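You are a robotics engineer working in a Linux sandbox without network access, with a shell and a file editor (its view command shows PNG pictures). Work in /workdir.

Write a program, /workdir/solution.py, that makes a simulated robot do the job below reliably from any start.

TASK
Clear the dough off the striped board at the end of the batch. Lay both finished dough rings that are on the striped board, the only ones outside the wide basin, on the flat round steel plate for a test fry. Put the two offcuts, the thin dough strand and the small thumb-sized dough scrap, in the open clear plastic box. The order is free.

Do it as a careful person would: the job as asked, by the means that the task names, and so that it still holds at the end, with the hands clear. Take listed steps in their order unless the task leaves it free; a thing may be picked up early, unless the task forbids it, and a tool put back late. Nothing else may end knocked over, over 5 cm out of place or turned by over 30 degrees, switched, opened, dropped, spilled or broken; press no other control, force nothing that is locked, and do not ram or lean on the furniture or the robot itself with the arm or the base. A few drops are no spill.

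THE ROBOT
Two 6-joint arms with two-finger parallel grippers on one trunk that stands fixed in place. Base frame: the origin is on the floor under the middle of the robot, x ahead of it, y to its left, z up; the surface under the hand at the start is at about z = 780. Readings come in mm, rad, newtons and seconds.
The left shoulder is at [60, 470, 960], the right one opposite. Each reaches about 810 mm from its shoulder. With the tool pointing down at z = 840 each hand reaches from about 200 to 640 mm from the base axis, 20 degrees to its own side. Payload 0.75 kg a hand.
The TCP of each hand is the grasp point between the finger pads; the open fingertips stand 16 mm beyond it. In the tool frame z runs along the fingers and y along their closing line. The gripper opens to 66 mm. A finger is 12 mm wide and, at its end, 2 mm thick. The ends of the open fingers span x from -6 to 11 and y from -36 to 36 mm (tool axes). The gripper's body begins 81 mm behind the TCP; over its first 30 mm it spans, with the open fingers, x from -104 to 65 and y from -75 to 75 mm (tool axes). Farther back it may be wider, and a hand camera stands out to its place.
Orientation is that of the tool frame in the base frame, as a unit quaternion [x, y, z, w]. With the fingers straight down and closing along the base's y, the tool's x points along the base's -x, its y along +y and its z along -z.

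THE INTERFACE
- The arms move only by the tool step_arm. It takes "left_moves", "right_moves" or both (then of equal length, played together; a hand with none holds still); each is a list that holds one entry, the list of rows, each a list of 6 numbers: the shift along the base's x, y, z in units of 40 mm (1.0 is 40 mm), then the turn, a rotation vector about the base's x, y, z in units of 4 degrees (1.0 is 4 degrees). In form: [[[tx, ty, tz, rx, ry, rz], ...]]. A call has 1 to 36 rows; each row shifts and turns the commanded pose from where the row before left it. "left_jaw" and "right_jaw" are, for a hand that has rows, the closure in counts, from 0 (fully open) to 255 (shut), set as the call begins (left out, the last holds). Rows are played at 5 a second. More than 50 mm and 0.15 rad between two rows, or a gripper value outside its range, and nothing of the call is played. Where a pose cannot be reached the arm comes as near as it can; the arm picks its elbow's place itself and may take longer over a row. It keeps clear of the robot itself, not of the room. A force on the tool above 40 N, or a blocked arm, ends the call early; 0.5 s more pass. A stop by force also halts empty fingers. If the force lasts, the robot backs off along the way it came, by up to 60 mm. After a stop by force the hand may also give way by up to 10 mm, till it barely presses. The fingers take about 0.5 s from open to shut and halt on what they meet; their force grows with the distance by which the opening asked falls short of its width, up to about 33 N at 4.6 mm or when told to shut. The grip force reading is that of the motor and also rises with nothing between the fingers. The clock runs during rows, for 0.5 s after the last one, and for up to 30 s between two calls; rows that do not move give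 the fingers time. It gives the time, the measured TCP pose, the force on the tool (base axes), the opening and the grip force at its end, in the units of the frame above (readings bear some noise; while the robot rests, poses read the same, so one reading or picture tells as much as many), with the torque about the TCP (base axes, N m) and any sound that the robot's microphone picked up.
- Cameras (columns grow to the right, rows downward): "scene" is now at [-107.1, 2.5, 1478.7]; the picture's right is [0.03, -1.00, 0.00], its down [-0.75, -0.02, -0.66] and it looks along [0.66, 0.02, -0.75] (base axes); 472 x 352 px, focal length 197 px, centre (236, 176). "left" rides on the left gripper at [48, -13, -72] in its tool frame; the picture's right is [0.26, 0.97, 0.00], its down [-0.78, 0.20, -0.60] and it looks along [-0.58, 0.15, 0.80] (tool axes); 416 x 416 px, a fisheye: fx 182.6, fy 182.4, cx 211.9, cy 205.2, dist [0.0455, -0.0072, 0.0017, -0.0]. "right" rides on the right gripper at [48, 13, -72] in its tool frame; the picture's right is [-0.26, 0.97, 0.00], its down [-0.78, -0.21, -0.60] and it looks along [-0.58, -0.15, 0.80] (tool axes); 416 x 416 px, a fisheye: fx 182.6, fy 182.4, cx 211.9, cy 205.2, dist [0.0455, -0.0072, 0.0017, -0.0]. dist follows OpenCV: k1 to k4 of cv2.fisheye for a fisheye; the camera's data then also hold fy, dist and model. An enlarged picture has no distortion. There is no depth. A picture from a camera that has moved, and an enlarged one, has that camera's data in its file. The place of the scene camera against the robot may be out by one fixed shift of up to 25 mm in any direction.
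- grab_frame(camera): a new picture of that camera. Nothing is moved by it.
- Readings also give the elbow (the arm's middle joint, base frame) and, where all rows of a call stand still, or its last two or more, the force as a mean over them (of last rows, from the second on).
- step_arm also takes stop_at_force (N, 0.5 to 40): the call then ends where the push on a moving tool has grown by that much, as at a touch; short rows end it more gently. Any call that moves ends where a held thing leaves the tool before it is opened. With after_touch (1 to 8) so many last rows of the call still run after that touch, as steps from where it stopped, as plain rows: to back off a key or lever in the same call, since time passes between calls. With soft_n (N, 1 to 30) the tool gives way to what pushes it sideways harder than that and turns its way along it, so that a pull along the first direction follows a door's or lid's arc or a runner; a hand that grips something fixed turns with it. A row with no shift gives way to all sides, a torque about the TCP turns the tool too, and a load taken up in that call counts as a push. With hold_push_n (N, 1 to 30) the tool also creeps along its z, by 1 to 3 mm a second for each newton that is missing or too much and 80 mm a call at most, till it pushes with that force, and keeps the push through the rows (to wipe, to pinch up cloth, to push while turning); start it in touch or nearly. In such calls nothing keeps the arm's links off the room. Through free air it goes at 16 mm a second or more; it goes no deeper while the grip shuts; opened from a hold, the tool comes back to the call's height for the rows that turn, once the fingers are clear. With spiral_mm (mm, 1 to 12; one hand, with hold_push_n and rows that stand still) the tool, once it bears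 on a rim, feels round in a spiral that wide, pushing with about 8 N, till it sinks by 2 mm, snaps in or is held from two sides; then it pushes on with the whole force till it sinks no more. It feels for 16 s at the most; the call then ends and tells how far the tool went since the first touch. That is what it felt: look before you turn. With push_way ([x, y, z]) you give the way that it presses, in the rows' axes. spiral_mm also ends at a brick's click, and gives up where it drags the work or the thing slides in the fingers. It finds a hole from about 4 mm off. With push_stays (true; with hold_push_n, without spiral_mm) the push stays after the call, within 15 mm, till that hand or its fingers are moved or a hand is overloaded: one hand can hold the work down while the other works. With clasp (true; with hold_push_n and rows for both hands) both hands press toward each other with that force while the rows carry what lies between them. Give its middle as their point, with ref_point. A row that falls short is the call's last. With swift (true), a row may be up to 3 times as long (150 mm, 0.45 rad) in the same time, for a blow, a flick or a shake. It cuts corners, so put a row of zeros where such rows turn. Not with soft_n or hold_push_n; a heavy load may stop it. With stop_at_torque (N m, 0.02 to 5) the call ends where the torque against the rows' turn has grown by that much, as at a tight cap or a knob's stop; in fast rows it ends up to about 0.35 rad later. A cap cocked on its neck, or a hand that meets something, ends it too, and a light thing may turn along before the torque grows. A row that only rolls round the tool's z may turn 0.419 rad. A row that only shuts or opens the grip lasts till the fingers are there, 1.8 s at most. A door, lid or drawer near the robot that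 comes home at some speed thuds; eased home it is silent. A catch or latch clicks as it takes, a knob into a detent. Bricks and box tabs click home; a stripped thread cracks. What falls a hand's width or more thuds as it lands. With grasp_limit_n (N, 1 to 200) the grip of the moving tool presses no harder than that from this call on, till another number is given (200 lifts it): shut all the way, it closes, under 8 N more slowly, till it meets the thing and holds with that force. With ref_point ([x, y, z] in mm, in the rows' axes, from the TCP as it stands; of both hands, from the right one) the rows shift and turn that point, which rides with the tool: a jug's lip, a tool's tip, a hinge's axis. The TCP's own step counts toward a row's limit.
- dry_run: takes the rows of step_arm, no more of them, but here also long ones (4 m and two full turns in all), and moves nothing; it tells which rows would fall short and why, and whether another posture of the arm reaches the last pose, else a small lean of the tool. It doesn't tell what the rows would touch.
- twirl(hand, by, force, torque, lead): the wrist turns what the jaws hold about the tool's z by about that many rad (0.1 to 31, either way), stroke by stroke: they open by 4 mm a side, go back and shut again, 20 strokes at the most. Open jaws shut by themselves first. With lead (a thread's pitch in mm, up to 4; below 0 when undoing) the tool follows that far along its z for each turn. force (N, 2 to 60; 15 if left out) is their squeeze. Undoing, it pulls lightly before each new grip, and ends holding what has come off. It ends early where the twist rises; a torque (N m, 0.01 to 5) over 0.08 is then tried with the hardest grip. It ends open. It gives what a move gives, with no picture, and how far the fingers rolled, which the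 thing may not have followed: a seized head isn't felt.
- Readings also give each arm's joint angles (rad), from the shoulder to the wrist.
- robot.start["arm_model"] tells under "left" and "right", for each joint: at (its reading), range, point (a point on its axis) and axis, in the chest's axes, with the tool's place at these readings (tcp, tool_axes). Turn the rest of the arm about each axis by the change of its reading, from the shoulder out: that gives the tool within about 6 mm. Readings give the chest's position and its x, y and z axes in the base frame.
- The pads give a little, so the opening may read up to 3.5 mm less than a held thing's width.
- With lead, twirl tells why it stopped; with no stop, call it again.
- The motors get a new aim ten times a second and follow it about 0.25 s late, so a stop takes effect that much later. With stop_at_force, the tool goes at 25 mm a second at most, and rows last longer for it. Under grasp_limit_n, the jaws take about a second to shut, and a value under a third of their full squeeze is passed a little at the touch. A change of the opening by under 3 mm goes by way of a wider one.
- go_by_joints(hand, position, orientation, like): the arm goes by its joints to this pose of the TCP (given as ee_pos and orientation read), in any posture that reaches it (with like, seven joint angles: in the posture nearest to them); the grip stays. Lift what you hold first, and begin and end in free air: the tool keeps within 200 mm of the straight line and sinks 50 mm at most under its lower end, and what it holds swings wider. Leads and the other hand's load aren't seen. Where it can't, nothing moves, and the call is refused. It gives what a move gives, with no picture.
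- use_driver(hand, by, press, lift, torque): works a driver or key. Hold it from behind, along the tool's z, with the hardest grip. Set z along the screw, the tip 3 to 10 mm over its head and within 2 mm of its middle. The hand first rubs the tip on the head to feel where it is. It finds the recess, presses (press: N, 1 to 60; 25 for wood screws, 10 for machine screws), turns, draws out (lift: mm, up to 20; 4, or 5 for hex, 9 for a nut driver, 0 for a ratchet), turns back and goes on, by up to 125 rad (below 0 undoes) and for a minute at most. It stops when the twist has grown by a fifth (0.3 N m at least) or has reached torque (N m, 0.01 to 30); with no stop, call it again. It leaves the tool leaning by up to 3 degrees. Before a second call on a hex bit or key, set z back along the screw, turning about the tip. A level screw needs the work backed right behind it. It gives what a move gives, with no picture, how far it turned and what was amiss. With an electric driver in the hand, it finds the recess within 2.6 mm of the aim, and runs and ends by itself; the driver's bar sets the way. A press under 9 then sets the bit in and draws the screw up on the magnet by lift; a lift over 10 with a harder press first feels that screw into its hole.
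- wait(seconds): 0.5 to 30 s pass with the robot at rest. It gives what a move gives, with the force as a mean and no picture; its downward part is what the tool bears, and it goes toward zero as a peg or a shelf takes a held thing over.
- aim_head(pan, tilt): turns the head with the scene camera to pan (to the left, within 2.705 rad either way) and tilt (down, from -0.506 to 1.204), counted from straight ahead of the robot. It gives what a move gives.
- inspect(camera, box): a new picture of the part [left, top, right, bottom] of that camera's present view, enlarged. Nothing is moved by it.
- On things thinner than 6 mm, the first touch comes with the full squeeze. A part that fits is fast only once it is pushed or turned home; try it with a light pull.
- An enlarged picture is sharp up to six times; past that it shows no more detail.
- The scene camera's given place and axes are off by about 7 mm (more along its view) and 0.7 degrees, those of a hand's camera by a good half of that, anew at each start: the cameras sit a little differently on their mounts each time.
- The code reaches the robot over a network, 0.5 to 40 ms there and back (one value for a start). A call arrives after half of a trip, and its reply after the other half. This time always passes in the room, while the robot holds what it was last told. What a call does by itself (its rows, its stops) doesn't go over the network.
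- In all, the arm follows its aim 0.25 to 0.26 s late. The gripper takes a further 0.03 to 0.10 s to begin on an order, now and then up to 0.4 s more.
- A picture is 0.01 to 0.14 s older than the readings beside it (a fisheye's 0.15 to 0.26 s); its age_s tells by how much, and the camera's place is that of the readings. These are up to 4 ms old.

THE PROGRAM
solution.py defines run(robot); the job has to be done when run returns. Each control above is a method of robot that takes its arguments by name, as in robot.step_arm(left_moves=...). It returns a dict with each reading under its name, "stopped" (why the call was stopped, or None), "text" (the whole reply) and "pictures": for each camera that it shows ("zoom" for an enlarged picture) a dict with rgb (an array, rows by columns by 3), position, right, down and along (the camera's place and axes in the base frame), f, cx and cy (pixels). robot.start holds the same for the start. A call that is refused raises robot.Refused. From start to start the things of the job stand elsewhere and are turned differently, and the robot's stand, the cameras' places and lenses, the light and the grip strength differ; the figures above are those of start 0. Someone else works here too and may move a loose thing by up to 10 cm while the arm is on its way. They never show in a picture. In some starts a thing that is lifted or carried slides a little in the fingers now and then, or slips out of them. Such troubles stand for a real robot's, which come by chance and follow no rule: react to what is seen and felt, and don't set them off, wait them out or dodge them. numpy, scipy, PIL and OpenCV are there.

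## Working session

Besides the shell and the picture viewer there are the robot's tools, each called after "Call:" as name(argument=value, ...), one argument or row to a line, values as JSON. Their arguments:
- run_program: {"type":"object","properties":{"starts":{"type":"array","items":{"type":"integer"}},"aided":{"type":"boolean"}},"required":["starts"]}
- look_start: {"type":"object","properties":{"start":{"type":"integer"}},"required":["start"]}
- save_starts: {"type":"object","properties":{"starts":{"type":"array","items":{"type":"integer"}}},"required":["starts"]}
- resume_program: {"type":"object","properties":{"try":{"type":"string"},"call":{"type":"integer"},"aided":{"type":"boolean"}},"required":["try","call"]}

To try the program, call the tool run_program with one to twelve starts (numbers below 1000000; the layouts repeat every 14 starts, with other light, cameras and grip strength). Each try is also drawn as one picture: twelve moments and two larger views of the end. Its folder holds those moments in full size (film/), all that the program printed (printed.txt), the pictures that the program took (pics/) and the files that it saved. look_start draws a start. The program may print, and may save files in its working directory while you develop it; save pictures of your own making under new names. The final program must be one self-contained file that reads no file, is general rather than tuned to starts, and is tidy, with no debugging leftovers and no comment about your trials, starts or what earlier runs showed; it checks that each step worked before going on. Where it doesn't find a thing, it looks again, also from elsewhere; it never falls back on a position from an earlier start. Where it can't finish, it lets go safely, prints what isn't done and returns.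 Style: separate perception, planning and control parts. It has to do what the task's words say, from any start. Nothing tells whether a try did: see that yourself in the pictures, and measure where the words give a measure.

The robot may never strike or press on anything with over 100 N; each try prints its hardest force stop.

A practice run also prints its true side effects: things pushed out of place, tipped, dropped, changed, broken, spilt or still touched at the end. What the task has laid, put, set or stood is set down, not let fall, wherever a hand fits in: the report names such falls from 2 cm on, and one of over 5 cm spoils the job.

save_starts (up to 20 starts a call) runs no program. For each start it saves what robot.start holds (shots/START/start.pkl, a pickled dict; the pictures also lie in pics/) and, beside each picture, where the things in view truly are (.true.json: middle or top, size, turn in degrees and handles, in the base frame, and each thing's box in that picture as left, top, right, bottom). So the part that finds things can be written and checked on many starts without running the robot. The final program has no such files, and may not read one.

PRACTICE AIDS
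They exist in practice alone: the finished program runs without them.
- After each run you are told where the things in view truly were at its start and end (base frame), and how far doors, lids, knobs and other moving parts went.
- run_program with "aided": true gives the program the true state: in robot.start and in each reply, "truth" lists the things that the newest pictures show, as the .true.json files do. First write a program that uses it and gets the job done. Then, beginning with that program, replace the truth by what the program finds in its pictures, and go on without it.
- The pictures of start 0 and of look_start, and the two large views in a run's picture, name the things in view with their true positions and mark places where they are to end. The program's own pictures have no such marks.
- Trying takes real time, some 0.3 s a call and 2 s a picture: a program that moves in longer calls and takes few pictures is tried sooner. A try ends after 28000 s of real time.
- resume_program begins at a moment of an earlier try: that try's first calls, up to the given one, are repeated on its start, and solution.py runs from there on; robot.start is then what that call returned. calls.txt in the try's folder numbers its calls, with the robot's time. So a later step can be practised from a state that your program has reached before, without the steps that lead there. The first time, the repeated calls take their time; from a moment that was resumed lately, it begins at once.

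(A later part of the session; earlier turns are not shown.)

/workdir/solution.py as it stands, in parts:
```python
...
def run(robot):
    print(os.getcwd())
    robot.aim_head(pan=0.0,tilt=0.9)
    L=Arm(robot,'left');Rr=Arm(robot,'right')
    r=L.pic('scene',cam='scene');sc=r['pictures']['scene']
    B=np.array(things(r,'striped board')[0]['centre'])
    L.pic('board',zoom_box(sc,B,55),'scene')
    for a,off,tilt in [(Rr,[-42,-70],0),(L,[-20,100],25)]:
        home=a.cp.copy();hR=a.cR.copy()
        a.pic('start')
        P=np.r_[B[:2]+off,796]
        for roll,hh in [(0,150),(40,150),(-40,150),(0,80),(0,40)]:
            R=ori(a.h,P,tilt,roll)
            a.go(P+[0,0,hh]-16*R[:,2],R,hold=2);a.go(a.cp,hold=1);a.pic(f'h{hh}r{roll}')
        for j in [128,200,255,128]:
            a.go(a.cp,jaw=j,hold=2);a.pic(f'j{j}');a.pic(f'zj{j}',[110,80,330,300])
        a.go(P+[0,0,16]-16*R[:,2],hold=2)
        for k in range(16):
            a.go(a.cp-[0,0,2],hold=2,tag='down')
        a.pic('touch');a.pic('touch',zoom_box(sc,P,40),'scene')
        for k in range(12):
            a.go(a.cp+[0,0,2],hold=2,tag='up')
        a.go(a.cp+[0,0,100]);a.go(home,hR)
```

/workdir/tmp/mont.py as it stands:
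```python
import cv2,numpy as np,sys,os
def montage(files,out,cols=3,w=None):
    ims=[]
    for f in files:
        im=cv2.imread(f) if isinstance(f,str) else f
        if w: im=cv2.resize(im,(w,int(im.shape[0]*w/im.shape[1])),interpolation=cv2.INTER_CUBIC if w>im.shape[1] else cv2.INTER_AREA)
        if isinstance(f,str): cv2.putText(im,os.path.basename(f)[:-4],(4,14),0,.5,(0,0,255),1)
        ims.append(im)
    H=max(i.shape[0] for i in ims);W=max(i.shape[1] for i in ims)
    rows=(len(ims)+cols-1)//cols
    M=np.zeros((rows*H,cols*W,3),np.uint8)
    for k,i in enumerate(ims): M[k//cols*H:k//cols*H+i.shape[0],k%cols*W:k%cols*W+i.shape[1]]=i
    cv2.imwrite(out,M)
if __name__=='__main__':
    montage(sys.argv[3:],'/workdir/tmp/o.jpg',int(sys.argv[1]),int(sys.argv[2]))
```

```bash
cd /workdir; ls runs; cat runs/003*/printed.txt
```

```text
002_start1
003_start1
003_start11
/workdir/runs/003_start1
 r t 3.4 cmd [ 448. -127.  962.] err [-2.6  0.3  0.8] rot [ 0.52  0.57 -0.11] F [-15.1 -12.5  -3.3] [-15.12, -12.85, -5.01] w 66.1 0.1  
 r t 4.3 cmd [ 448. -127.  962.] err [-2.5  0.3  0.9] rot [ 0.52  0.57 -0.11] F [-13.3 -11.6  -4. ] [-14.45, -11.51, -3.71] w 66.1 0.0  
 r t 6.4 cmd [ 448. -127.  962.] err [-2.1  0.1  0.9] rot [ 0.2   1.53 -0.24] F [-15.6 -12.9  -4.6] [-16.61, -13.26, -4.85] w 66.1 0.1  
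 r t 7.3 cmd [ 448. -127.  962.] err [-2.  0.  1.] rot [ 0.36  1.52 -0.24] F [-14.4 -12.5  -4.7] [-14.98, -12.39, -4.71] w 66.1 0.0  
 r t 10.6 cmd [ 448. -127.  962.] err [-0.3 -1.6 -8.1] rot [-0.24  0.91  0.24] F [-3.5 -4.1 -4. ] [-3.81, -3.69, -4.01] w 66.1 0.1  
 r t 11.5 cmd [ 448. -127.  962.] err [-0.3 -1.5 -7.9] rot [-0.24  0.8   0.24] F [-3.2 -4.  -3.8] [-4.05, -4.32, -3.67] w 66.1 0.1  
 r t 13.6 cmd [ 448. -127.  892.] err [-1.9 -0.9  3.8] rot [ 0.88  0.58 -0.15] F [3.  3.3 5.4] [2.23, 2.29, 5.77] w 66.1 0.2  
 r t 14.5 cmd [ 448. -127.  892.] err [-2.3 -1.   2.7] rot [ 0.74  0.65 -0.15] F [3.4 4.  4.4] [3.24, 3.36, 5.07] w 66.1 0.1  
 r t 15.9 cmd [ 448. -127.  852.] err [-1.4 -1.   4.1] rot [ 0.86  0.32 -0.26] F [2.5 2.1 5.2] [2.57, 1.59, 5.16] w 66.1 0.1  
 r t 16.8 cmd [ 448. -127.  852.] err [-1.5 -1.1  3.8] rot [ 0.82  0.43 -0.26] F [1.9 0.6 5.2] [2.17, 1.76, 5.3] w 66.1 0.1  
 r t 18.1 cmd [ 448. -127.  852.] err [-1.7 -1.2  2.6] rot [ 0.82  0.43 -0.26] F [2.6 2.2 4.9] [2.62, 2.76, 5.16] w 32.9 0.1  
 r t 19.4 cmd [ 448. -127.  852.] err [-2.  -1.5  1.8] rot [ 0.78  0.54 -0.26] F [2.8 3.2 4.6] [3.54, 2.91, 4.64] w 14.0 0.0  
 r t 20.6 cmd [ 448. -127.  852.] err [-2.1 -1.7  1.6] rot [0.78 0.54 0.25] F [-3.7 -0.9  3.3] [-1.4, -0.69, 3.47] w 0.0 25.8  
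 r t 22.4 cmd [ 448. -127.  852.] err [-2.  -1.6  1.7] rot [0.78 0.54 0.25] F [-3.5 -3.4 -1.2] [-4.23, -3.92, -1.22] w 32.9 0.1  
 r t 23.5 cmd [ 448. -127.  828.] err [-1.3 -1.1  4.4] rot [0.82 0.43 0.1 ] F [2.  2.5 5.9] [2.39, 1.88, 5.35] w 32.9 0.0  
down r t 24.6 cmd [ 448. -127.  826.] err [-1.  -0.9  4.1] rot [0.82 0.43 0.1 ] F [2.4 1.7 5.4] [2.43, 1.56, 5.67] w 32.9 0.1  
down r t 25.7 cmd [ 448. -127.  824.] err [-0.8 -0.7  3.6] rot [0.82 0.43 0.1 ] F [2.8 2.  5.7] [2.17, 1.92, 5.21] w 32.9 0.0  
down r t 26.8 cmd [ 448. -127.  822.] err [-0.8 -1.   4. ] rot [0.82 0.43 0.1 ] F [0.9 0.4 4.9] [1.34, 0.98, 5.42] w 32.9 0.0  
down r t 27.9 cmd [ 448. -127.  820.] err [-1.  -1.1  3.4] rot [0.82 0.43 0.1 ] F [-1.1 -2.   4.8] [1.18, 1.31, 5.23] w 32.9 0.1  
down r t 29.0 cmd [ 448. -127.  818.] err [-1.1 -1.1  4.3] rot [0.82 0.43 0.1 ] F [2.6 1.9 5.9] [2.3, 2.22, 5.59] w 32.9 0.0  
down r t 30.2 cmd [ 448. -127.  816.] err [-1.1 -0.8  4.5] rot [0.82 0.43 0.1 ] F [1.3 1.  5.6] [1.9, 1.43, 5.78] w 32.9 0.0  
down r t 31.3 cmd [ 448. -127.  814.] err [-0.9 -0.7  4.4] rot [0.86 0.32 0.1 ] F [2.1 1.8 5.7] [2.59, 1.73, 5.43] w 32.9 0.1  
down r t 32.4 cmd [ 448. -127.  812.] err [-1.  -0.8  4.7] rot [0.86 0.32 0.1 ] F [1.6 2.3 4.9] [2.28, 2.5, 5.07] w 32.9 0.1  
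down r t 33.5 cmd [ 448. -127.  810.] err [-1.1 -1.1  4.8] rot [0.86 0.32 0.1 ] F [2.3 2.8 5.7] [2.29, 2.47, 5.47] w 32.9 0.0  
down r t 34.6 cmd [ 448. -127.  808.] err [-1.1 -1.2  4.2] rot [0.82 0.43 0.1 ] F [1.7 1.4 4. ] [1.32, 0.64, 5.14] w 32.9 0.1  
down r t 35.7 cmd [ 448. -127.  806.] err [-1.2 -1.   5.1] rot [0.86 0.32 0.1 ] F [6.9 6.5 9.5] [5.3, 4.55, 9.24] w 33.2 0.7  
down r t 36.8 cmd [ 448. -127.  804.] err [-1.1 -1.   7. ] rot [0.86 0.32 0.1 ] F [ 5.   3.1 11.8] [4.64, 3.98, 11.55] w 32.9 0.0  
down r t 37.9 cmd [ 448. -127.  802.] err [-1. -1.  9.] rot [1.   0.26 0.1 ] F [ 4.5  4.1 14.9] [4.28, 3.4, 14.18] w 32.9 0.1  
down r t 39.0 cmd [ 448. -127.  800.] err [-0.9 -1.  10.9] rot [ 0.96  0.37 -0.  ] F [ 3.3  2.1 16.9] [3.0, 2.93, 16.71] w 32.9 0.0  
down r t 40.1 cmd [ 448. -127.  798.] err [-0.8 -1.  12.9] rot [ 1.05  0.15 -0.  ] F [ 3.7  4.  19.1] [4.67, 4.13, 18.5] w 32.9 0.1  
down r t 41.2 cmd [ 448. -127.  796.] err [-0.7 -0.9 14.9] rot [ 1.05  0.15 -0.26] F [-4.9 -5.1 18.4] [-2.15, -1.88, 19.21] w 32.9 0.0  
up r t 42.4 cmd [ 448. -127.  798.] err [-0.7 -0.9 12.9] rot [ 1.05  0.15 -0.26] F [-6.4 -5.9 15.2] [-6.28, -5.87, 16.21] w 32.9 0.1  
up r t 43.5 cmd [ 448. -127.  800.] err [-0.8 -0.9 11. ] rot [ 1.05  0.15 -0.26] F [-13.5 -11.1  12.4] [-13.42, -11.36, 11.82] w 32.9 0.2  
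up r t 44.6 cmd [ 448. -127.  802.] err [-0.8 -0.9  9. ] rot [ 1.05  0.15 -0.26] F [-13.4 -11.2   9.6] [-13.9, -11.46, 9.33] w 32.9 0.1  
up r t 45.7 cmd [ 448. -127.  804.] err [-0.9 -0.9  7.1] rot [ 1.01  0.26 -0.26] F [-12.5 -11.6   7.6] [-12.72, -10.89, 6.75] w 32.9 0.1  
up r t 46.8 cmd [ 448. -127.  806.] err [-1.  -0.9  5.2] rot [ 1.01  0.26 -0.11] F [-11.8 -10.3   4.2] [-11.89, -10.14, 4.76] w 32.9 0.1  
up r t 47.9 cmd [ 448. -127.  808.] err [-1.4 -1.2  3.2] rot [ 0.86  0.32 -0.11] F [-10.1  -8.7   3.2] [-10.48, -8.75, 2.93] w 32.9 0.0  
up r t 49.0 cmd [ 448. -127.  810.] err [-2.  -1.6  1.3] rot [ 0.63  0.61 -0.  ] F [-8.4 -7.1  1.2] [-9.66, -8.57, 2.16] w 32.9 0.1  
up r t 50.1 cmd [ 448. -127.  812.] err [-2.5 -2.1 -0.6] rot [ 0.59  0.71 -0.  ] F [-8.7 -7.4  0.8] [-9.1, -7.71, 0.73] w 32.9 0.1  
up r t 51.2 cmd [ 448. -127.  814.] err [-3.1 -2.8 -2.8] rot [ 0.36  0.99 -0.  ] F [-8.8 -7.6  0.6] [-7.9, -7.0, 0.09] w 32.9 0.1  
up r t 52.3 cmd [ 448. -127.  816.] err [-3.6 -3.2 -4.6] rot [ 0.21  1.06 -0.  ] F [-6.9 -6.6 -0.9] [-7.24, -6.55, -0.91] w 32.9 0.0  
up r t 53.4 cmd [ 448. -127.  818.] err [-4.2 -3.4 -5.8] rot [-0.02  1.34 -0.  ] F [-4.5 -4.3 -1.3] [-7.78, -7.28, -1.2] w 32.9 0.1  
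up r t 54.5 cmd [ 448. -127.  820.] err [-4.5 -3.6 -7.6] rot [-0.06  1.45 -0.  ] F [-5.3 -5.2 -1.7] [-5.48, -5.01, -1.99] w 32.9 0.2  
 r t 55.8 cmd [ 448. -127.  920.] err [ -4.   -1.7 -21.6] rot [-0.93  2.46  0.1 ] F [ 0.1  0.1 -7.7]  w 32.9 0.1  
 r t 57.7 cmd [ 320.5 -150.8 1027.2] err [ 2.7  1.9 -8.4] rot [-0.46  0.69  0.23] F [ 8.4  8.4 -0.4]  w 32.9 0.1  
 l t 60.3 cmd [465.32  47.88 960.5 ] err [-4.52  2.42 -0.8 ] rot [-0.11  0.79 -0.39] F [-15.1  15.7  -2.6] [-15.28, 15.37, -3.45] w 66.1 0.1  
 l t 61.2 cmd [465.32  47.88 960.5 ] err [-4.32  2.32 -0.6 ] rot [-0.11  0.79 -0.39] F [-15.   14.4  -2.8] [-15.37, 14.64, -2.43] w 66.1 0.0  
 l t 63.3 cmd [465.32  47.88 960.5 ] err [-0.32  1.82  0.4 ] rot [-0.25 -0.11 -0.09] F [-7.1  7.7 -1.2] [-5.07, 5.44, 0.21] w 66.1 0.1  
 l t 64.2 cmd [465.32  47.88 960.5 ] err [-0.32  1.72  0.4 ] rot [-0.25 -0.11 -0.09] F [-5.5  7.9 -0.7] [-7.11, 7.27, -0.67] w 66.1 0.0  
 l t 67.5 cmd [465.32  47.88 960.5 ] err [-3.12  2.32 -0.7 ] rot [ 0.16  1.78 -0.54] F [-14.8  16.   -4.5] [-15.45, 15.36, -5.03] w 66.1 0.1  
 l t 68.4 cmd [465.32  47.88 960.5 ] err [-2.82  2.12 -0.2 ] rot [ 0.    1.61 -0.53] F [-16.5  16.1  -4.2] [-15.88, 16.44, -5.0] w 66.1 0.0  
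 l t 70.6 cmd [465.32  47.88 890.5 ] err [-0.12  1.62  4.2 ] rot [-0.75  0.33 -0.09] F [1.3 0.6 3.8] [2.45, -2.01, 5.3] w 66.1 0.0  
 l t 71.5 cmd [465.32  47.88 890.5 ] err [-0.32  1.72  3.8 ] rot [-0.71  0.43 -0.1 ] F [0.9 0.9 4. ] [0.47, 0.62, 4.02] w 66.1 0.0  
 l t 72.8 cmd [465.32  47.88 850.5 ] err [-0.12  2.02  5.5 ] rot [-0.57  0.52  0.06] F [ 5.3 -3.6  5.4] [4.13, -3.2, 5.54] w 66.1 0.1  
 l t 73.7 cmd [465.32  47.88 850.5 ] err [-0.62  2.12  4.7 ] rot [-0.57  0.52  0.06] F [ 5.2 -4.4  5.1] [4.98, -4.44, 5.07] w 66.1 0.2  
 l t 75.0 cmd [465.32  47.88 850.5 ] err [-1.02  2.02  4.3 ] rot [-0.57  0.35 -0.33] F [ 3.1 -1.9  6.1] [3.58, -3.82, 5.06] w 32.9 0.0  
 l t 76.4 cmd [465.32  47.88 850.5 ] err [-0.92  2.32  3.7 ] rot [-0.42  0.41 -0.32] F [-1.4  2.1  3.7] [0.09, 0.6, 4.49] w 14.0 0.0  
 l t 77.8 cmd [465.32  47.88 850.5 ] err [-1.12  2.32  3.4 ] rot [-0.42  0.41 -0.32] F [-0.5  0.7  3.5] [-1.09, 1.74, 3.51] w 0.0 26.3  
 l t 79.1 cmd [465.32  47.88 850.5 ] err [-1.72  2.52  2.9 ] rot [-0.37  0.53 -0.28] F [-1.8  1.6  4.1] [-1.0, 1.78, 3.33] w 32.9 0.0  
 l t 80.3 cmd [465.32  47.88 826.5 ] err [-0.52  1.72  5.  ] rot [-0.59  0.36 -0.23] F [ 4.3 -3.4  5.5] [4.42, -3.41, 5.61] w 32.9 0.0  
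down l t 81.4 cmd [465.32  47.88 824.5 ] err [-0.82  1.92  4.2 ] rot [-0.43  0.44 -0.17] F [ 1.5 -1.9  4.4] [0.7, -0.78, 4.82] w 32.9 0.1  
down l t 82.5 cmd [465.32  47.88 822.5 ] err [-0.82  1.82  4.5 ] rot [-0.56  0.37 -0.29] F [ 2.5 -1.8  5.4] [2.12, -1.52, 5.4] w 32.9 0.1  
down l t 83.6 cmd [465.32  47.88 820.5 ] err [-0.92  1.82  4.9 ] rot [-0.41  0.43 -0.27] F [ 1.6 -1.3  5.9] [0.8, -0.62, 5.01] w 32.9 0.0  
down l t 84.7 cmd [465.32  47.88 818.5 ] err [-0.92  1.72  5.1 ] rot [-0.41  0.43 -0.27] F [ 0.6 -1.   6.1] [1.1, -1.29, 5.37] w 32.9 0.1  
down l t 85.8 cmd [465.32  47.88 816.5 ] err [-0.82  1.62  5.  ] rot [-0.41  0.43 -0.27] F [ 1.8 -2.   6.3] [2.11, -1.62, 5.28] w 32.9 0.1  
down l t 86.9 cmd [465.32  47.88 814.5 ] err [-0.72  1.72  4.9 ] rot [-0.41  0.43 -0.27] F [ 0.9 -1.8  5. ] [1.12, -1.13, 5.38] w 32.9 0.0  
down l t 88.0 cmd [465.32  47.88 812.5 ] err [-0.82  1.52  5.  ] rot [-0.41  0.43 -0.27] F [ 2.1 -0.8  5.6] [1.27, -1.22, 5.36] w 32.9 0.0  
down l t 89.2 cmd [465.32  47.88 810.5 ] err [-0.62  1.32  6.5 ] rot [-0.58  0.38 -0.18] F [-0.8  0.   6.5] [0.4, 0.01, 6.51] w 32.9 0.1  
down l t 90.2 cmd [465.32  47.88 808.5 ] err [-0.02  0.92  8.1 ] rot [-0.76  0.18 -0.33] F [ 1.  -2.5  9.2] [2.2, -2.87, 8.21] w 32.9 0.0  
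down l t 91.3 cmd [465.32  47.88 806.5 ] err [ 0.38  0.52 10.  ] rot [-0.9  -0.15 -0.35] F [ 3.4 -4.1 10.1] [3.63, -4.38, 9.68] w 32.9 0.0  
down l t 92.5 cmd [465.32  47.88 804.5 ] err [ 0.58  0.22 11.9 ] rot [-0.9  -0.15 -0.35] F [-2.2  1.3 11.5] [-0.92, 0.8, 11.3] w 32.9 0.1  
down l t 93.6 cmd [465.32  47.88 802.5 ] err [ 1.08 -0.28 13.9 ] rot [-1.09 -0.31 -0.35] F [ 1.2 -1.4 13. ] [0.73, -1.01, 12.2] w 32.9 0.8  
down l t 94.7 cmd [465.32  47.88 800.5 ] err [ 1.38 -0.68 16.1 ] rot [-1.17 -0.43 -0.28] F [-0.5 -0.4 14.5] [0.03, -0.23, 13.26] w 32.9 0.0  
down l t 95.8 cmd [465.32  47.88 798.5 ] err [ 1.88 -1.08 18.1 ] rot [-1.36 -0.59 -0.29] F [-0.5  0.1 15. ] [-0.08, 0.36, 14.79] w 32.9 0.2  
down l t 96.9 cmd [465.32  47.88 796.5 ] err [ 2.18 -1.18 20.  ] rot [-1.5  -0.65 -0.3 ] F [-5.4  5.  17. ] [-5.08, 5.97, 16.44] w 32.9 0.0  
down l t 98.0 cmd [465.32  47.88 794.5 ] err [ 2.78 -1.88 22.1 ] rot [-1.7  -0.83 -0.35] F [-3.8  4.2 17.7] [-2.76, 3.03, 17.13] w 32.9 0.1  
up l t 99.2 cmd [465.32  47.88 796.5 ] err [ 2.78 -1.88 20.1 ] rot [-1.7  -0.83 -0.35] F [-5.9  6.4 15.6] [-5.69, 5.64, 15.88] w 32.9 0.0  
up l t 100.2 cmd [465.32  47.88 798.5 ] err [ 2.78 -1.88 18.2 ] rot [-1.7  -0.83 -0.35] F [-5.8  5.2 14.1] [-5.62, 5.71, 14.52] w 32.9 0.0  
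up l t 101.3 cmd [465.32  47.88 800.5 ] err [ 2.78 -1.88 16.2 ] rot [-1.58 -0.88 -0.43] F [-0.8 -0.6 12.5] [-1.36, 1.09, 12.55] w 32.9 0.1  
up l t 102.5 cmd [465.32  47.88 802.5 ] err [ 2.68 -1.78 14.3 ] rot [-1.58 -0.88 -0.43] F [-4.   4.  10.1] [-3.98, 4.42, 9.67] w 32.9 0.0  
up l t 103.6 cmd [465.32  47.88 804.5 ] err [ 2.58 -1.78 12.3 ] rot [-1.51 -0.79 -0.54] F [-2.2  2.1  7.4] [-2.39, 2.96, 7.3] w 32.9 0.0  
up l t 104.7 cmd [465.32  47.88 806.5 ] err [ 2.28 -1.58 10.3 ] rot [-1.34 -0.74 -0.63] F [0.1 0.4 6.5] [-0.98, 0.82, 6.33] w 32.9 0.1  
up l t 105.8 cmd [465.32  47.88 808.5 ] err [ 1.58 -1.28  8.3 ] rot [-1.19 -0.68 -0.62] F [ 3.7 -2.4  5.5] [3.14, -2.81, 4.93] w 32.9 0.2  
up l t 106.9 cmd [465.32  47.88 810.5 ] err [ 1.18 -0.78  6.4 ] rot [-1.08 -0.49 -0.74] F [ 2.6 -2.9  4.4] [1.9, -1.51, 4.28] w 32.9 0.0  
up l t 108.0 cmd [465.32  47.88 812.5 ] err [ 0.78 -0.18  4.2 ] rot [-0.84 -0.2  -0.7 ] F [-0.7  0.8  3.8] [-0.9, 0.83, 3.45] w 32.9 0.1  
up l t 109.1 cmd [465.32  47.88 814.5 ] err [0.28 0.32 2.2 ] rot [-0.65 -0.04 -0.7 ] F [-1.2  0.9  1.9] [0.82, -0.14, 2.38] w 32.9 0.0  
up l t 110.2 cmd [465.32  47.88 816.5 ] err [-0.22  1.02  0.2 ] rot [-0.5   0.02 -0.68] F [ 2.7 -3.2  2. ] [2.71, -2.67, 1.8] w 32.9 0.1  
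up l t 111.3 cmd [465.32  47.88 818.5 ] err [-0.72  1.12 -1.8 ] rot [-0.28  0.2  -0.74] F [ 2.3 -2.4  1.2] [2.25, -1.34, 1.09] w 32.9 0.0  
 l t 112.6 cmd [465.32  47.88 918.5 ] err [ -5.42   5.22 -25.2 ] rot [ 1.53  2.51 -0.45] F [-1.6  3.  -9.9]  w 32.9 0.1  
 l t 114.7 cmd [ 327.8  135.  1046.3] err [  2.2  -0.6 -13.6] rot [ 1.49  0.92 -0.23] F [-0.9  2.9 -9.4]  w 32.9 0.1  
/workdir/runs/003_start11
 r t 3.7 cmd [ 498. -177.  962.] err [-4.  -1.1  1.4] rot [ 0.92  0.52 -0.17] F [-21.2 -13.5  -5.9] [-19.38, -12.35, -5.73] w 65.9 0.1  
 r t 4.7 cmd [ 498. -177.  962.] err [-3.8 -1.1  1.5] rot [ 0.92  0.52 -0.17] F [-19.2 -11.6  -5.7] [-19.82, -12.39, -5.44] w 65.9 0.1  
 r t 6.9 cmd [ 498. -177.  962.] err [-2.8 -1.1  1.9] rot [ 0.41  1.74 -0.04] F [-20.5 -12.2  -6.6] [-20.6, -12.79, -6.47] w 65.9 0.0  
 r t 7.8 cmd [ 498. -177.  962.] err [-2.7 -1.1  2. ] rot [ 0.41  1.74 -0.04] F [-17.7 -11.6  -6.1] [-19.41, -12.16, -6.15] w 65.9 0.0  
 r t 11.2 cmd [ 498. -177.  962.] err [-0.4 -2.9 -8.2] rot [-0.29  1.05 -0.09] F [ 4.2  1.7 -0.6] [5.69, 2.88, -1.04] w 65.9 0.0  
 r t 12.2 cmd [ 498. -177.  962.] err [-0.4 -2.8 -8. ] rot [-0.29  1.05 -0.09] F [ 3.5  2.8 -0.8] [4.31, 2.02, -1.37] w 65.9 0.1  
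 r t 14.4 cmd [ 498. -177.  892.] err [-0.6 -1.3  5.3] rot [ 1.03  0.55 -0.17] F [3.9 3.  6. ] [3.97, 2.43, 5.69] w 65.9 0.1  
 r t 15.3 cmd [ 498. -177.  892.] err [-0.7 -1.4  4.9] rot [ 0.89  0.63 -0.17] F [3.8 2.4 6.1] [4.24, 2.79, 5.27] w 65.9 0.0  
 r t 16.8 cmd [ 498. -177.  852.] err [-2.  -2.   5.1] rot [ 1.06  0.44 -0.17] F [3.7 2.7 5.1] [3.9, 2.2, 5.11] w 65.9 0.0  
 r t 17.7 cmd [ 498. -177.  852.] err [-2.2 -2.1  4.7] rot [ 1.03  0.55 -0.17] F [2.8 1.8 5. ] [3.84, 2.2, 5.46] w 65.9 0.1  
 r t 19.1 cmd [ 498. -177.  852.] err [-2.3 -2.   4.4] rot [ 1.03  0.55 -0.17] F [0.4 0.4 5.1] [0.88, 0.54, 4.56] w 33.0 0.1  
 r t 20.6 cmd [ 498. -177.  852.] err [-2.6 -2.   4. ] rot [ 1.03  0.55 -0.17] F [1.6 0.1 4.6] [0.91, 0.46, 4.73] w 14.0 0.1  
 r t 22.0 cmd [ 498. -177.  852.] err [-3.  -2.2  3.5] rot [ 1.    0.66 -0.17] F [-4.6 -3.7  2.3] [-0.54, -0.43, 3.9] w 0.0 25.7  
 r t 23.5 cmd [ 498. -177.  852.] err [-2.8 -2.   2.9] rot [ 0.96  0.77 -0.28] F [-11.2  -6.6   1.2] [-10.44, -6.85, 1.24] w 33.0 0.1  
 r t 24.8 cmd [ 498. -177.  828.] err [-2.1 -1.7  5.3] rot [ 1.    0.66 -0.28] F [3.1 3.  5.7] [3.92, 2.64, 5.05] w 33.0 0.1  
down r t 25.9 cmd [ 498. -177.  826.] err [-2.4 -1.6  5.6] rot [ 0.96  0.77 -0.28] F [-3.1 -1.   5.2] [-1.64, -0.87, 4.66] w 33.0 0.1  
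down r t 27.1 cmd [ 498. -177.  824.] err [-2.8 -1.8  5. ] rot [ 0.79  0.96 -0.17] F [-4.1 -2.8  3.5] [-5.05, -2.81, 4.18] w 33.0 0.0  
down r t 28.2 cmd [ 498. -177.  822.] err [-2.2 -1.6  5.8] rot [ 0.96  0.77 -0.17] F [4.2 3.  5.1] [2.33, 2.14, 5.17] w 33.0 0.0  
down r t 29.4 cmd [ 498. -177.  820.] err [-1.8 -1.4  7.4] rot [ 1.    0.66 -0.17] F [3.7 2.8 5.1] [3.35, 2.46, 5.38] w 33.0 0.1  
down r t 30.5 cmd [ 498. -177.  818.] err [-1.7 -1.5  7.1] rot [ 1.03  0.55 -0.32] F [3.7 2.2 4.6] [3.84, 2.6, 5.58] w 33.0 0.1  
down r t 31.7 cmd [ 498. -177.  816.] err [-1.9 -1.6  7.4] rot [ 1.03  0.55 -0.32] F [3.9 2.2 5.9] [3.65, 2.37, 5.52] w 33.0 0.1  
down r t 32.8 cmd [ 498. -177.  814.] err [-2.2 -1.6  6.8] rot [ 1.    0.66 -0.32] F [3.4 3.  5. ] [0.15, 0.43, 4.67] w 33.0 0.1  
down r t 34.0 cmd [ 498. -177.  812.] err [-2.2 -1.7  6.6] rot [ 0.96  0.77 -0.32] F [-1.3 -0.6  4.1] [0.89, 1.07, 5.5] w 33.0 0.0  
down r t 35.1 cmd [ 498. -177.  810.] err [-1.8 -1.5  7.3] rot [ 1.    0.66 -0.32] F [2.2 2.5 4.7] [2.79, 2.57, 5.41] w 33.0 0.1  
down r t 36.3 cmd [ 498. -177.  808.] err [-2.  -1.4  7.6] rot [ 1.11  0.69 -0.32] F [0.5 0.2 5.4] [0.75, 0.96, 5.26] w 33.0 0.1  
down r t 37.4 cmd [ 498. -177.  806.] err [-2.  -1.4  7.6] rot [ 1.11  0.69 -0.32] F [4.3 2.7 5.3] [4.78, 3.05, 5.83] w 32.9 0.1  
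down r t 38.6 cmd [ 498. -177.  804.] err [-2.2 -1.6  8.4] rot [ 1.11  0.69 -0.32] F [-3.6 -2.   6.7] [-3.24, -1.29, 6.83] w 32.9 0.1  
down r t 39.7 cmd [ 498. -177.  802.] err [-1.9 -1.4 10.2] rot [ 1.14  0.59 -0.32] F [-1.7 -1.4  9.8] [-2.51, -1.19, 9.52] w 32.9 0.2  
down r t 40.9 cmd [ 498. -177.  800.] err [-1.9 -1.4 12.1] rot [ 1.14  0.59 -0.32] F [-5.1 -2.9 11.3] [-4.23, -2.57, 10.73] w 32.9 0.1  
down r t 42.0 cmd [ 498. -177.  798.] err [-1.5 -1.  14.2] rot [ 1.28  0.51 -0.32] F [-4.4 -2.4 12.8] [-4.09, -2.4, 12.99] w 32.8 0.0  
down r t 43.3 cmd [ 498. -177.  796.] err [-0.9 -0.9 16. ] rot [ 1.35  0.29 -0.43] F [-6.  -3.7 15.8] [-7.52, -4.11, 15.17] w 32.8 0.1  
up r t 44.6 cmd [ 498. -177.  798.] err [-0.7 -0.8 14. ] rot [ 1.38  0.18 -0.43] F [-4.7 -2.6 14.9] [-5.23, -2.78, 13.93] w 32.8 0.1  
up r t 45.7 cmd [ 498. -177.  800.] err [-0.7 -0.8 12.1] rot [ 1.38  0.18 -0.43] F [-5.9 -3.8 11.4] [-6.33, -3.33, 12.15] w 32.8 0.1  
up r t 46.9 cmd [ 498. -177.  802.] err [-0.7 -0.8 10.1] rot [ 1.35  0.29 -0.43] F [-1.2 -0.3 10.4] [-2.98, -1.15, 10.28] w 32.8 0.1  
up r t 48.0 cmd [ 498. -177.  804.] err [-0.8 -0.8  8.2] rot [ 1.35  0.29 -0.43] F [3.  0.9 7.5] [1.28, 1.37, 8.3] w 32.8 0.0  
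up r t 49.2 cmd [ 498. -177.  806.] err [-0.9 -0.9  6.3] rot [ 1.35  0.29 -0.28] F [-7.8 -4.6  5.3] [-7.27, -4.23, 5.14] w 32.8 0.2  
up r t 50.3 cmd [ 498. -177.  808.] err [-1.3 -1.1  4.4] rot [ 1.32  0.4  -0.17] F [-6.3 -4.   3.9] [-6.84, -4.03, 3.47] w 32.9 0.2  
up r t 51.5 cmd [ 498. -177.  810.] err [-1.4 -1.1  2.4] rot [ 1.17  0.48 -0.17] F [-2.  -0.6  2.2] [-1.87, -0.83, 2.64] w 32.9 0.1  
up r t 52.6 cmd [ 498. -177.  812.] err [-3.  -1.9  0.6] rot [ 0.93  0.88 -0.17] F [-1.1 -0.1  1.4] [-2.74, -2.02, 0.97] w 33.0 0.0  
up r t 53.8 cmd [ 498. -177.  814.] err [-3.3 -2.1 -1.5] rot [ 0.9   0.99 -0.17] F [ 3.   2.6 -0.5] [2.41, 1.8, 0.39] w 33.0 0.1  
up r t 54.9 cmd [ 498. -177.  816.] err [-4.1 -2.8 -3.4] rot [ 0.72  1.18 -0.17] F [ 3.7  3.7 -0.5] [2.98, 2.24, -0.78] w 33.0 0.1  
up r t 56.1 cmd [ 498. -177.  818.] err [-4.7 -3.3 -5.5] rot [ 0.65  1.4  -0.17] F [-2.  -1.4 -1.9] [-1.56, -0.91, -1.9] w 33.0 0.0  
up r t 57.2 cmd [ 498. -177.  820.] err [-5.5 -4.  -7.1] rot [ 0.48  1.58 -0.06] F [-3.5 -2.  -2.7] [-4.52, -1.84, -3.19] w 33.0 0.0  
 r t 58.6 cmd [ 498. -177.  920.] err [ -3.7  -2.8 -18.6] rot [-0.22  2.69  0.08] F [-1.9 -0.5 -7.3]  w 33.0 0.1  
 r t 60.5 cmd [ 343.1  -88.4 1025.2] err [  3.3  -0.4 -14.1] rot [-1.26  1.15  0.23] F [ 0.2 -1.3 -8.1]  w 33.0 0.2  
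 l t 63.7 cmd [515.31  -2.13 960.5 ] err [ 1.39  2.13 -2.4 ] rot [-0.21  0.73 -0.15] F [-20.9  21.7  -6.2] [-18.63, 18.91, -5.29] w 65.9 0.2  
 l t 64.7 cmd [515.31  -2.13 960.5 ] err [ 1.49  2.03 -2.4 ] rot [-0.26  0.63 -0.14] F [-20.1  19.8  -5.5] [-21.18, 21.12, -5.78] w 65.9 0.0  
 l t 66.9 cmd [515.31  -2.13 960.5 ] err [ -0.01   1.83 -17.2 ] rot [ 0.83  0.8  -0.05] F [ 15.5 -15.6   4.6] [16.21, -16.53, 3.75] w 65.9 0.1  
 l t 67.8 cmd [515.31  -2.13 960.5 ] err [ -0.11   1.83 -17.2 ] rot [ 0.83  0.8  -0.05] F [ 14.7 -14.7   2.9] [14.9, -15.23, 3.37] w 65.9 0.0  
 l t 71.2 cmd [515.31  -2.13 960.5 ] err [-1.81  0.73 -2.9 ] rot [ 0.2   1.41 -0.34] F [-21.5  21.5  -6.2] [-17.27, 17.5, -4.07] w 65.9 0.0  
 l t 72.2 cmd [515.31  -2.13 960.5 ] err [-1.81  0.73 -2.8 ] rot [ 0.04  1.41 -0.37] F [-18.1  19.5  -5.8] [-20.58, 20.62, -5.37] w 65.9 0.0  
 l t 74.4 cmd [515.31  -2.13 890.5 ] err [ -3.61   3.43 -23.9 ] rot [ 0.88  1.9  -0.51] F [ 22.5 -22.   -1.6] [20.49, -21.16, -1.05] w 65.9 0.0  
 l t 75.4 cmd [515.31  -2.13 890.5 ] err [ -3.61   3.53 -23.8 ] rot [ 0.88  1.9  -0.51] F [ 20.4 -20.7  -1.2] [20.83, -21.89, -1.45] w 65.9 0.0  
 l t 76.8 cmd [515.31  -2.13 850.5 ] err [-0.91  1.13  0.4 ] rot [-0.54  0.48 -0.32] F [ 4.6 -5.2  4.4] [5.2, -5.24, 4.65] w 65.9 0.1  
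 l t 77.7 cmd [515.31  -2.13 850.5 ] err [-1.11  1.23 -0.  ] rot [-0.54  0.48 -0.32] F [ 3.8 -3.6  4.4] [4.63, -4.04, 4.95] w 65.9 0.0  
 l t 79.1 cmd [515.31  -2.13 850.5 ] err [-1.41  1.43 -0.8 ] rot [-0.37  0.53 -0.41] F [-8.6 10.   2. ] [-5.24, 5.74, 2.48] w 33.0 0.2  
 l t 80.6 cmd [515.31  -2.13 850.5 ] err [-1.61  1.63 -1.2 ] rot [-0.32  0.63 -0.42] F [-7.7  8.1  0.5] [-7.73, 8.69, 2.17] w 14.0 0.2  
 l t 82.1 cmd [515.31  -2.13 850.5 ] err [-1.91  2.13 -4.5 ] rot [-0.37  0.53 -0.41] F [0.2 0.1 3.3] [1.9, -1.75, 2.82] w 0.0 25.8  
 l t 83.6 cmd [515.31  -2.13 850.5 ] err [-2.11  2.33 -4.6 ] rot [-0.18  0.69 -0.4 ] F [-1.1  1.9  2.3] [-2.62, 3.05, 2.16] w 33.0 0.0  
 l t 84.9 cmd [515.31  -2.13 826.5 ] err [-1.11  1.53  0.7 ] rot [-0.65  0.28 -0.19] F [ 2.6 -3.7  5.2] [3.24, -2.95, 4.99] w 33.0 0.1  
down l t 86.0 cmd [515.31  -2.13 824.5 ] err [-1.21  1.23  0.8 ] rot [-0.58  0.38 -0.31] F [ 3.  -3.4  4.5] [3.4, -3.09, 5.43] w 33.0 0.2  
down l t 87.2 cmd [515.31  -2.13 822.5 ] err [-1.51  1.33  0.9 ] rot [-0.58  0.38 -0.31] F [ 3.1 -3.8  5.1] [3.52, -3.27, 5.46] w 33.0 0.1  
down l t 88.3 cmd [515.31  -2.13 820.5 ] err [-1.31  1.33  0.7 ] rot [-0.65  0.28 -0.19] F [ 3.9 -4.   5.1] [3.8, -3.67, 5.11] w 33.0 0.0  
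down l t 89.5 cmd [515.31  -2.13 818.5 ] err [-2.01  2.33 -0.4 ] rot [-0.48  0.33 -0.28] F [-3.2  3.7  3.5] [-1.03, 0.9, 3.92] w 33.0 0.1  
down l t 90.6 cmd [515.31  -2.13 816.5 ] err [-1.61  1.93  1.4 ] rot [-0.58  0.38 -0.31] F [ 1.7 -4.3  4.7] [2.39, -2.98, 5.14] w 33.0 0.0  
down l t 91.8 cmd [515.31  -2.13 814.5 ] err [-1.61  1.83  2.1 ] rot [-0.57  0.11 -0.31] F [ 4.1 -6.1  6.1] [3.7, -4.46, 5.99] w 32.9 0.1  
down l t 92.9 cmd [515.31  -2.13 812.5 ] err [-1.11  1.33  4.1 ] rot [-0.72  0.05 -0.32] F [ 3.4 -4.5  8.6] [5.86, -6.39, 7.51] w 32.9 0.0  
down l t 94.1 cmd [515.31  -2.13 810.5 ] err [-1.11  1.53  6.4 ] rot [-0.76 -0.06 -0.31] F [-0.1 -0.7  7.9] [0.04, -0.54, 8.55] w 32.9 0.0  
down l t 95.2 cmd [515.31  -2.13 808.5 ] err [-0.71  1.23  8.4 ] rot [-0.92 -0.14 -0.37] F [-2.1  2.2  8.7] [-1.71, 1.62, 8.48] w 32.9 0.0  
down l t 96.4 cmd [515.31  -2.13 806.5 ] err [-0.51  0.93 10.  ] rot [-0.92 -0.14 -0.37] F [-9.9  9.8  9.7] [-10.0, 10.16, 9.66] w 32.9 0.1  
down l t 97.5 cmd [515.31  -2.13 804.5 ] err [-0.11  0.53 12.  ] rot [-1.11 -0.3  -0.37] F [-13.2  12.8  11.5] [-12.68, 12.49, 10.7] w 32.9 0.0  
down l t 98.7 cmd [515.31  -2.13 802.5 ] err [ 0.69 -0.17 13.9 ] rot [-1.22 -0.5  -0.25] F [-9.8 10.2 12.6] [-10.23, 10.74, 12.13] w 32.9 0.1  
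down l t 99.8 cmd [515.31  -2.13 800.5 ] err [ 1.29 -0.97 16.  ] rot [-1.57 -0.74 -0.31] F [-11.7  11.4  13.4] [-8.68, 8.74, 13.28] w 32.9 0.0  
down l t 101.0 cmd [515.31  -2.13 798.5 ] err [ 1.79 -1.47 18.  ] rot [-1.71 -0.8  -0.32] F [-8.   7.9 14.4] [-8.02, 8.04, 14.43] w 32.9 0.0  
down l t 102.1 cmd [515.31  -2.13 796.5 ] err [ 2.29 -1.77 19.9 ] rot [-1.81 -1.03 -0.35] F [-8.4  8.2 14.6] [-8.4, 8.33, 15.3] w 32.9 0.0  
down l t 103.3 cmd [515.31  -2.13 794.5 ] err [ 2.99 -2.57 21.9 ] rot [-1.96 -1.09 -0.36] F [ 2.7 -3.  16. ] [2.98, -3.13, 15.48] w 32.9 0.1  
up l t 104.6 cmd [515.31  -2.13 796.5 ] err [ 2.99 -2.57 20.  ] rot [-1.96 -1.09 -0.36] F [-12.6  11.6  12.5] [-10.4, 10.79, 13.77] w 32.9 0.1  
up l t 105.7 cmd [515.31  -2.13 798.5 ] err [ 2.89 -2.57 17.9 ] rot [-1.9  -1.24 -0.33] F [ 0.6 -1.  14. ] [-0.39, -0.17, 13.38] w 32.9 0.0  
up l t 106.9 cmd [515.31  -2.13 800.5 ] err [ 2.89 -2.47 16.  ] rot [-1.89 -1.27 -0.48] F [-1.1 -1.1 11.1] [-0.25, -0.36, 10.82] w 32.8 0.0  
up l t 108.0 cmd [515.31  -2.13 802.5 ] err [ 2.89 -2.47 14.  ] rot [-1.89 -1.27 -0.48] F [ 0.9 -1.   9.1] [-0.24, -0.72, 9.82] w 32.9 0.1  
up l t 109.2 cmd [515.31  -2.13 804.5 ] err [ 2.69 -2.47 12.1 ] rot [-1.8  -1.18 -0.69] F [ 0.8 -1.7  7.1] [0.74, -1.49, 7.99] w 32.9 0.2  
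up l t 110.3 cmd [515.31  -2.13 806.5 ] err [ 2.49 -2.17 10.  ] rot [-1.65 -1.13 -0.68] F [ 3.  -3.   6.8] [2.61, -2.81, 7.13] w 32.9 0.1  
up l t 111.5 cmd [515.31  -2.13 808.5 ] err [ 1.79 -1.57  8.1 ] rot [-1.45 -0.94 -0.63] F [-1.6  0.8  5.4] [-0.75, 1.28, 5.96] w 32.9 0.0  
up l t 112.6 cmd [515.31  -2.13 810.5 ] err [ 1.39 -1.17  6.1 ] rot [-1.41 -0.84 -0.64] F [-3.   3.8  4.8] [1.2, -1.24, 5.74] w 32.9 0.1  
up l t 113.8 cmd [515.31  -2.13 812.5 ] err [ 0.99 -0.67  4.1 ] rot [-1.22 -0.68 -0.64] F [ 2.1 -1.6  4.9] [1.99, -1.46, 5.01] w 32.9 0.1  
up l t 114.9 cmd [515.31  -2.13 814.5 ] err [-0.11  0.63  2.1 ] rot [-0.77 -0.2  -0.55] F [-8.4  9.   2.5] [-7.64, 8.72, 4.33] w 33.0 0.1  
up l t 116.1 cmd [515.31  -2.13 816.5 ] err [-0.21  0.73  0.1 ] rot [-0.77 -0.2  -0.55] F [-0.6  1.1  3.5] [-1.18, 1.21, 3.67] w 33.0 0.0  
up l t 117.2 cmd [515.31  -2.13 818.5 ] err [-0.51  1.03 -1.9 ] rot [-0.56 -0.05 -0.65] F [ 0.6 -0.5  3. ] [0.22, -0.26, 2.72] w 33.0 0.0  
 l t 118.6 cmd [515.31  -2.13 918.5 ] err [ -3.41   4.53 -31.9 ] rot [ 1.45  2.27 -0.7 ] F [-0.8 -0.3 -7.9]  w 33.0 0.0  
 l t 121.3 cmd [ 401.8  279.9 1026.9] err [ 2.7 -2.4 -5.3] rot [ 0.11  0.12 -0.46] F [14.  -8.2  1.9]  w 33.0 0.0  
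```

```bash
cd /workdir; cat > tmp/a.py <<'E'
import pickle,cv2,sys
sys.path.insert(0,'tmp')
from mont import montage
L=pickle.load(open('runs/003_start11/log.pkl','rb'))
ims=[]
for e in L:
    if e['tag'] in('h150r0','h40r0','zj128','zj255','touch') and (e['h']=='right' or e['tag'] not in('h150r0','zj255')):
        im=e['pic']['rgb'][...,::-1].copy();cv2.putText(im,e['h']+e['tag'],(4,14),0,.5,(0,0,255),1);ims.append(im)
montage(ims,'tmp/o.jpg',4,450)
E
python3 tmp/a.py
```

```text
(no output)
```

View /workdir/tmp/o.jpg

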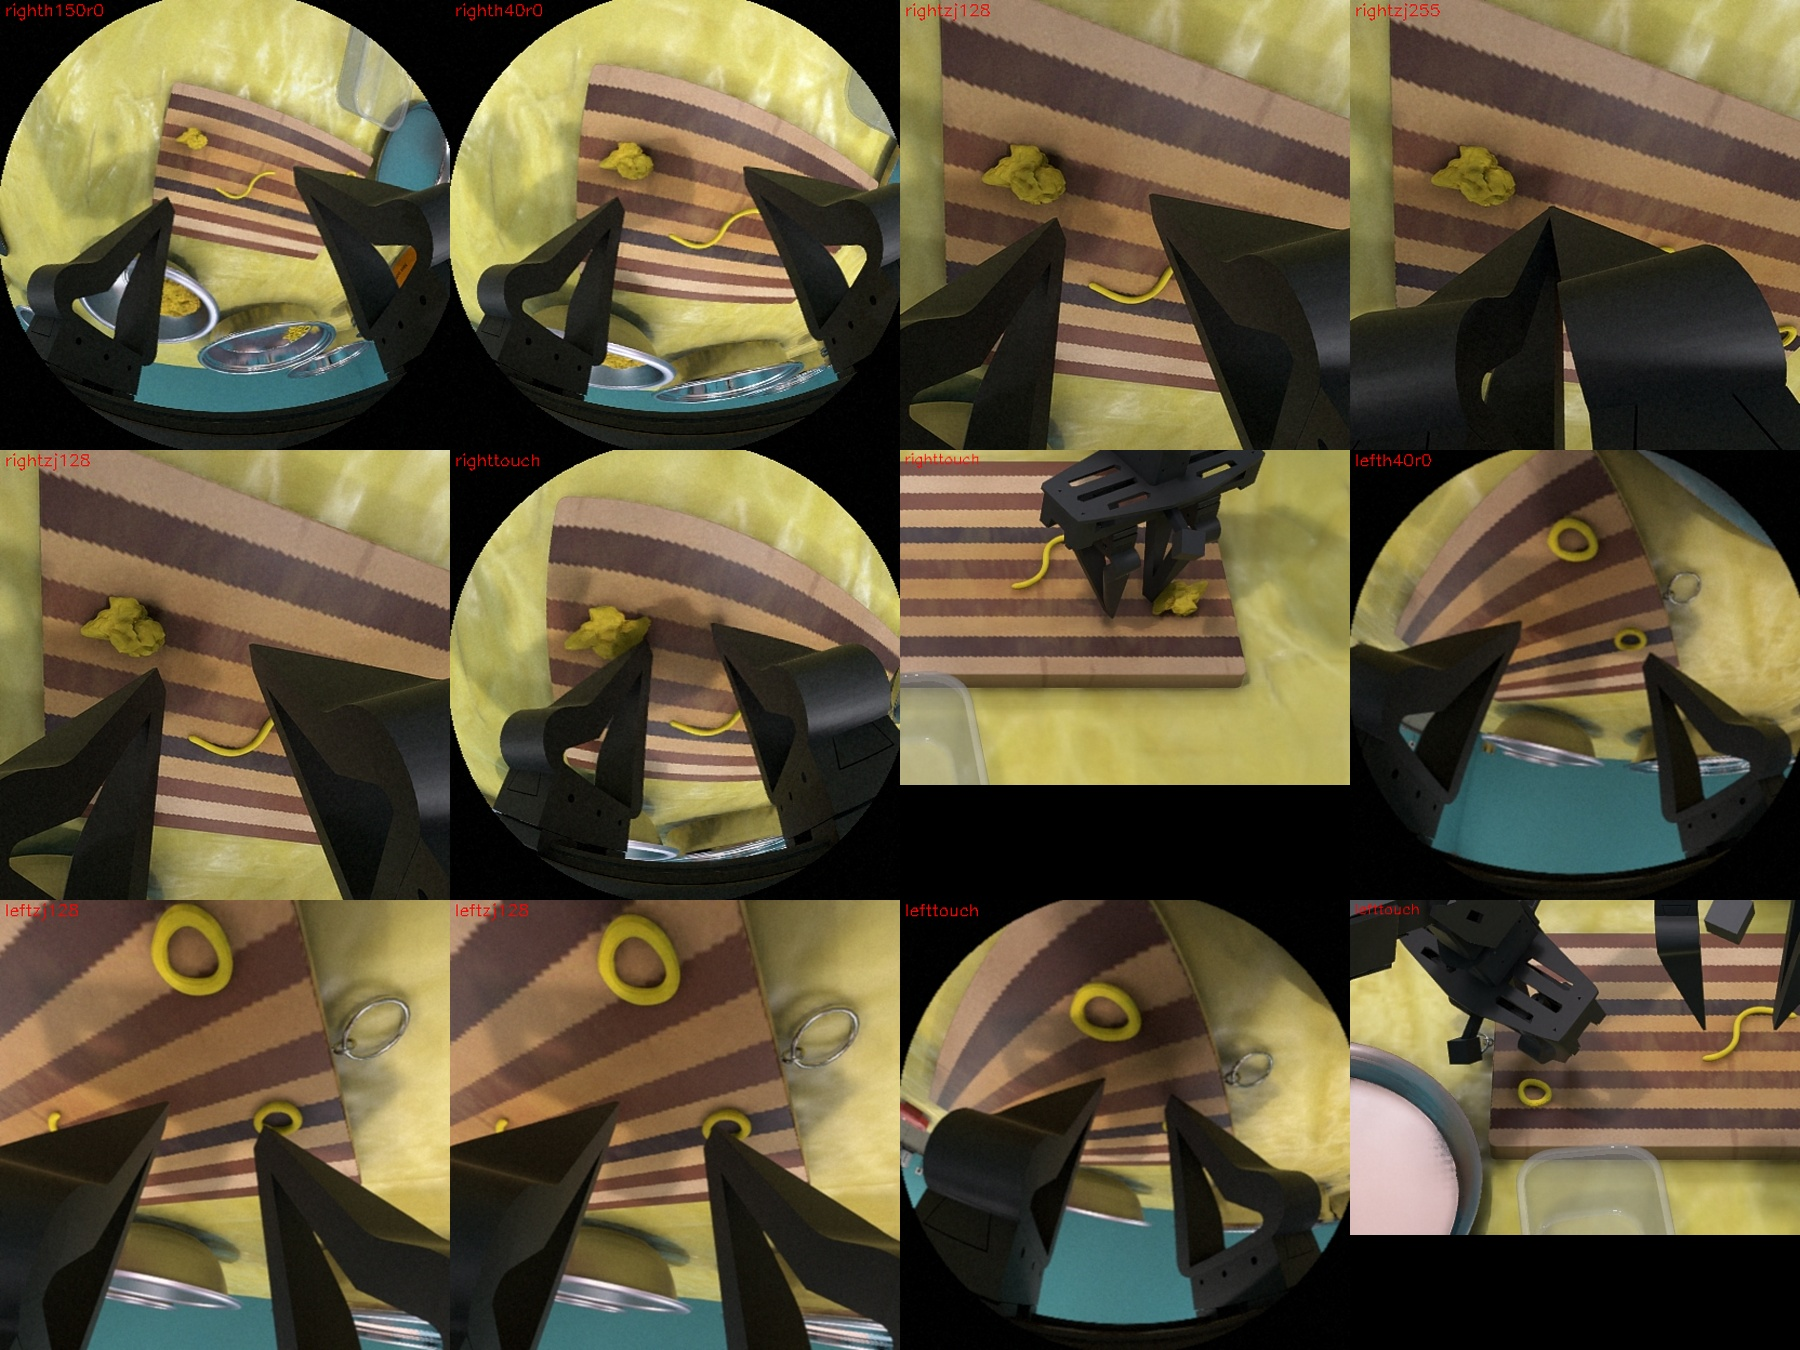

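```bash
cd /workdir; cat > dev/geo0.py <<'E'
import numpy as np,cv2,pickle
from scipy.spatial.transform import Rotation as Rot
from scipy.optimize import least_squares
from scipy import ndimage as ndi
np.set_printoptions(precision=2,suppress=True,linewidth=200)
class Cam:
    def __init__(s,p):
        s.rgb=p['rgb'];s.p=np.array(p['position'],float)
        M=np.array([p['right'],p['down'],p['along']],float).T;u,_,v=np.linalg.svd(M);s.R=u@v
        s.f=np.array([p['f'],p.get('fy',p['f'])]);s.c=np.array([p['cx'],p['cy']]);s.k=p.get('dist')
    def proj(s,P,p=None,R=None):
        d=(np.asarray(P,float)-(s.p if p is None else p))@(s.R if R is None else R)
        if s.k is None: return d[...,:2]/np.maximum(d[...,2:],1e-3)*s.f+s.c
        r=np.hypot(d[...,0],d[...,1])+1e-9;t=np.arctan2(r,d[...,2]);k=s.k;t2=t*t
        return d[...,:2]*(t*(1+t2*(k[0]+t2*(k[1]+t2*(k[2]+t2*k[3]))))/r)[...,None]*s.f+s.c
    def ray(s,uv):
        x=(np.asarray(uv,float)-s.c)/s.f
        if s.k is None: d=np.concatenate([x,np.ones_like(x[...,:1])],-1)
        else:
            r=np.linalg.norm(x,axis=-1,keepdims=True)+1e-9;t=r.copy();k=s.k
            for _ in range(10): t2=t*t;t=r/(1+t2*(k[0]+t2*(k[1]+t2*(k[2]+t2*k[3]))))
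            d=np.concatenate([x/r*np.sin(t),np.cos(t)],-1)
        d=d@s.R.T;return d/np.linalg.norm(d,axis=-1,keepdims=True)
    def hit(s,uv,z):
        d=s.ray(uv);return s.p+d*((z-s.p[2])/d[...,2:])
    def ortho(s,c,half,z,res=1.,img=None):
        xs=np.arange(-half[0],half[0],res)+c[0];ys=np.arange(-half[1],half[1],res)+c[1]
        X,Y=np.meshgrid(xs[::-1],ys[::-1],indexing='ij');G=np.stack([X,Y,np.full_like(X,z)],-1)
        uv=s.proj(G).astype(np.float32)
        return cv2.remap(s.rgb if img is None else img,uv[...,0],uv[...,1],cv2.INTER_LINEAR),G
E
cat > tmp/a.py <<'E'
import sys;sys.path[:0]=['dev','tmp']
from geo0 import *
from mont import montage
ims=[]
for run in ['003_start1','003_start11']:
    L=pickle.load(open(f'runs/{run}/log.pkl','rb'))
    B=[t for t in L[0]['truth'] if t['name']=='striped board'][0]['centre']
    for e in L:
        if e['tag'] in('board','h150r0','h40r0') or (e['tag']=='start' and e['h']=='right'):
            o,G=Cam(e['pic']).ortho(B,(150,200),796);o=o[...,::-1].copy()
            cv2.rectangle(o,(200-153,150-105),(200+153,150+105),(255,0,0),1)
            cv2.putText(o,e['h']+e['tag'],(4,14),0,.5,(0,0,255),1);ims.append(o)
montage(ims,'tmp/o.jpg',4)
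E
python3 tmp/a.py
```

```text
(no output)
```

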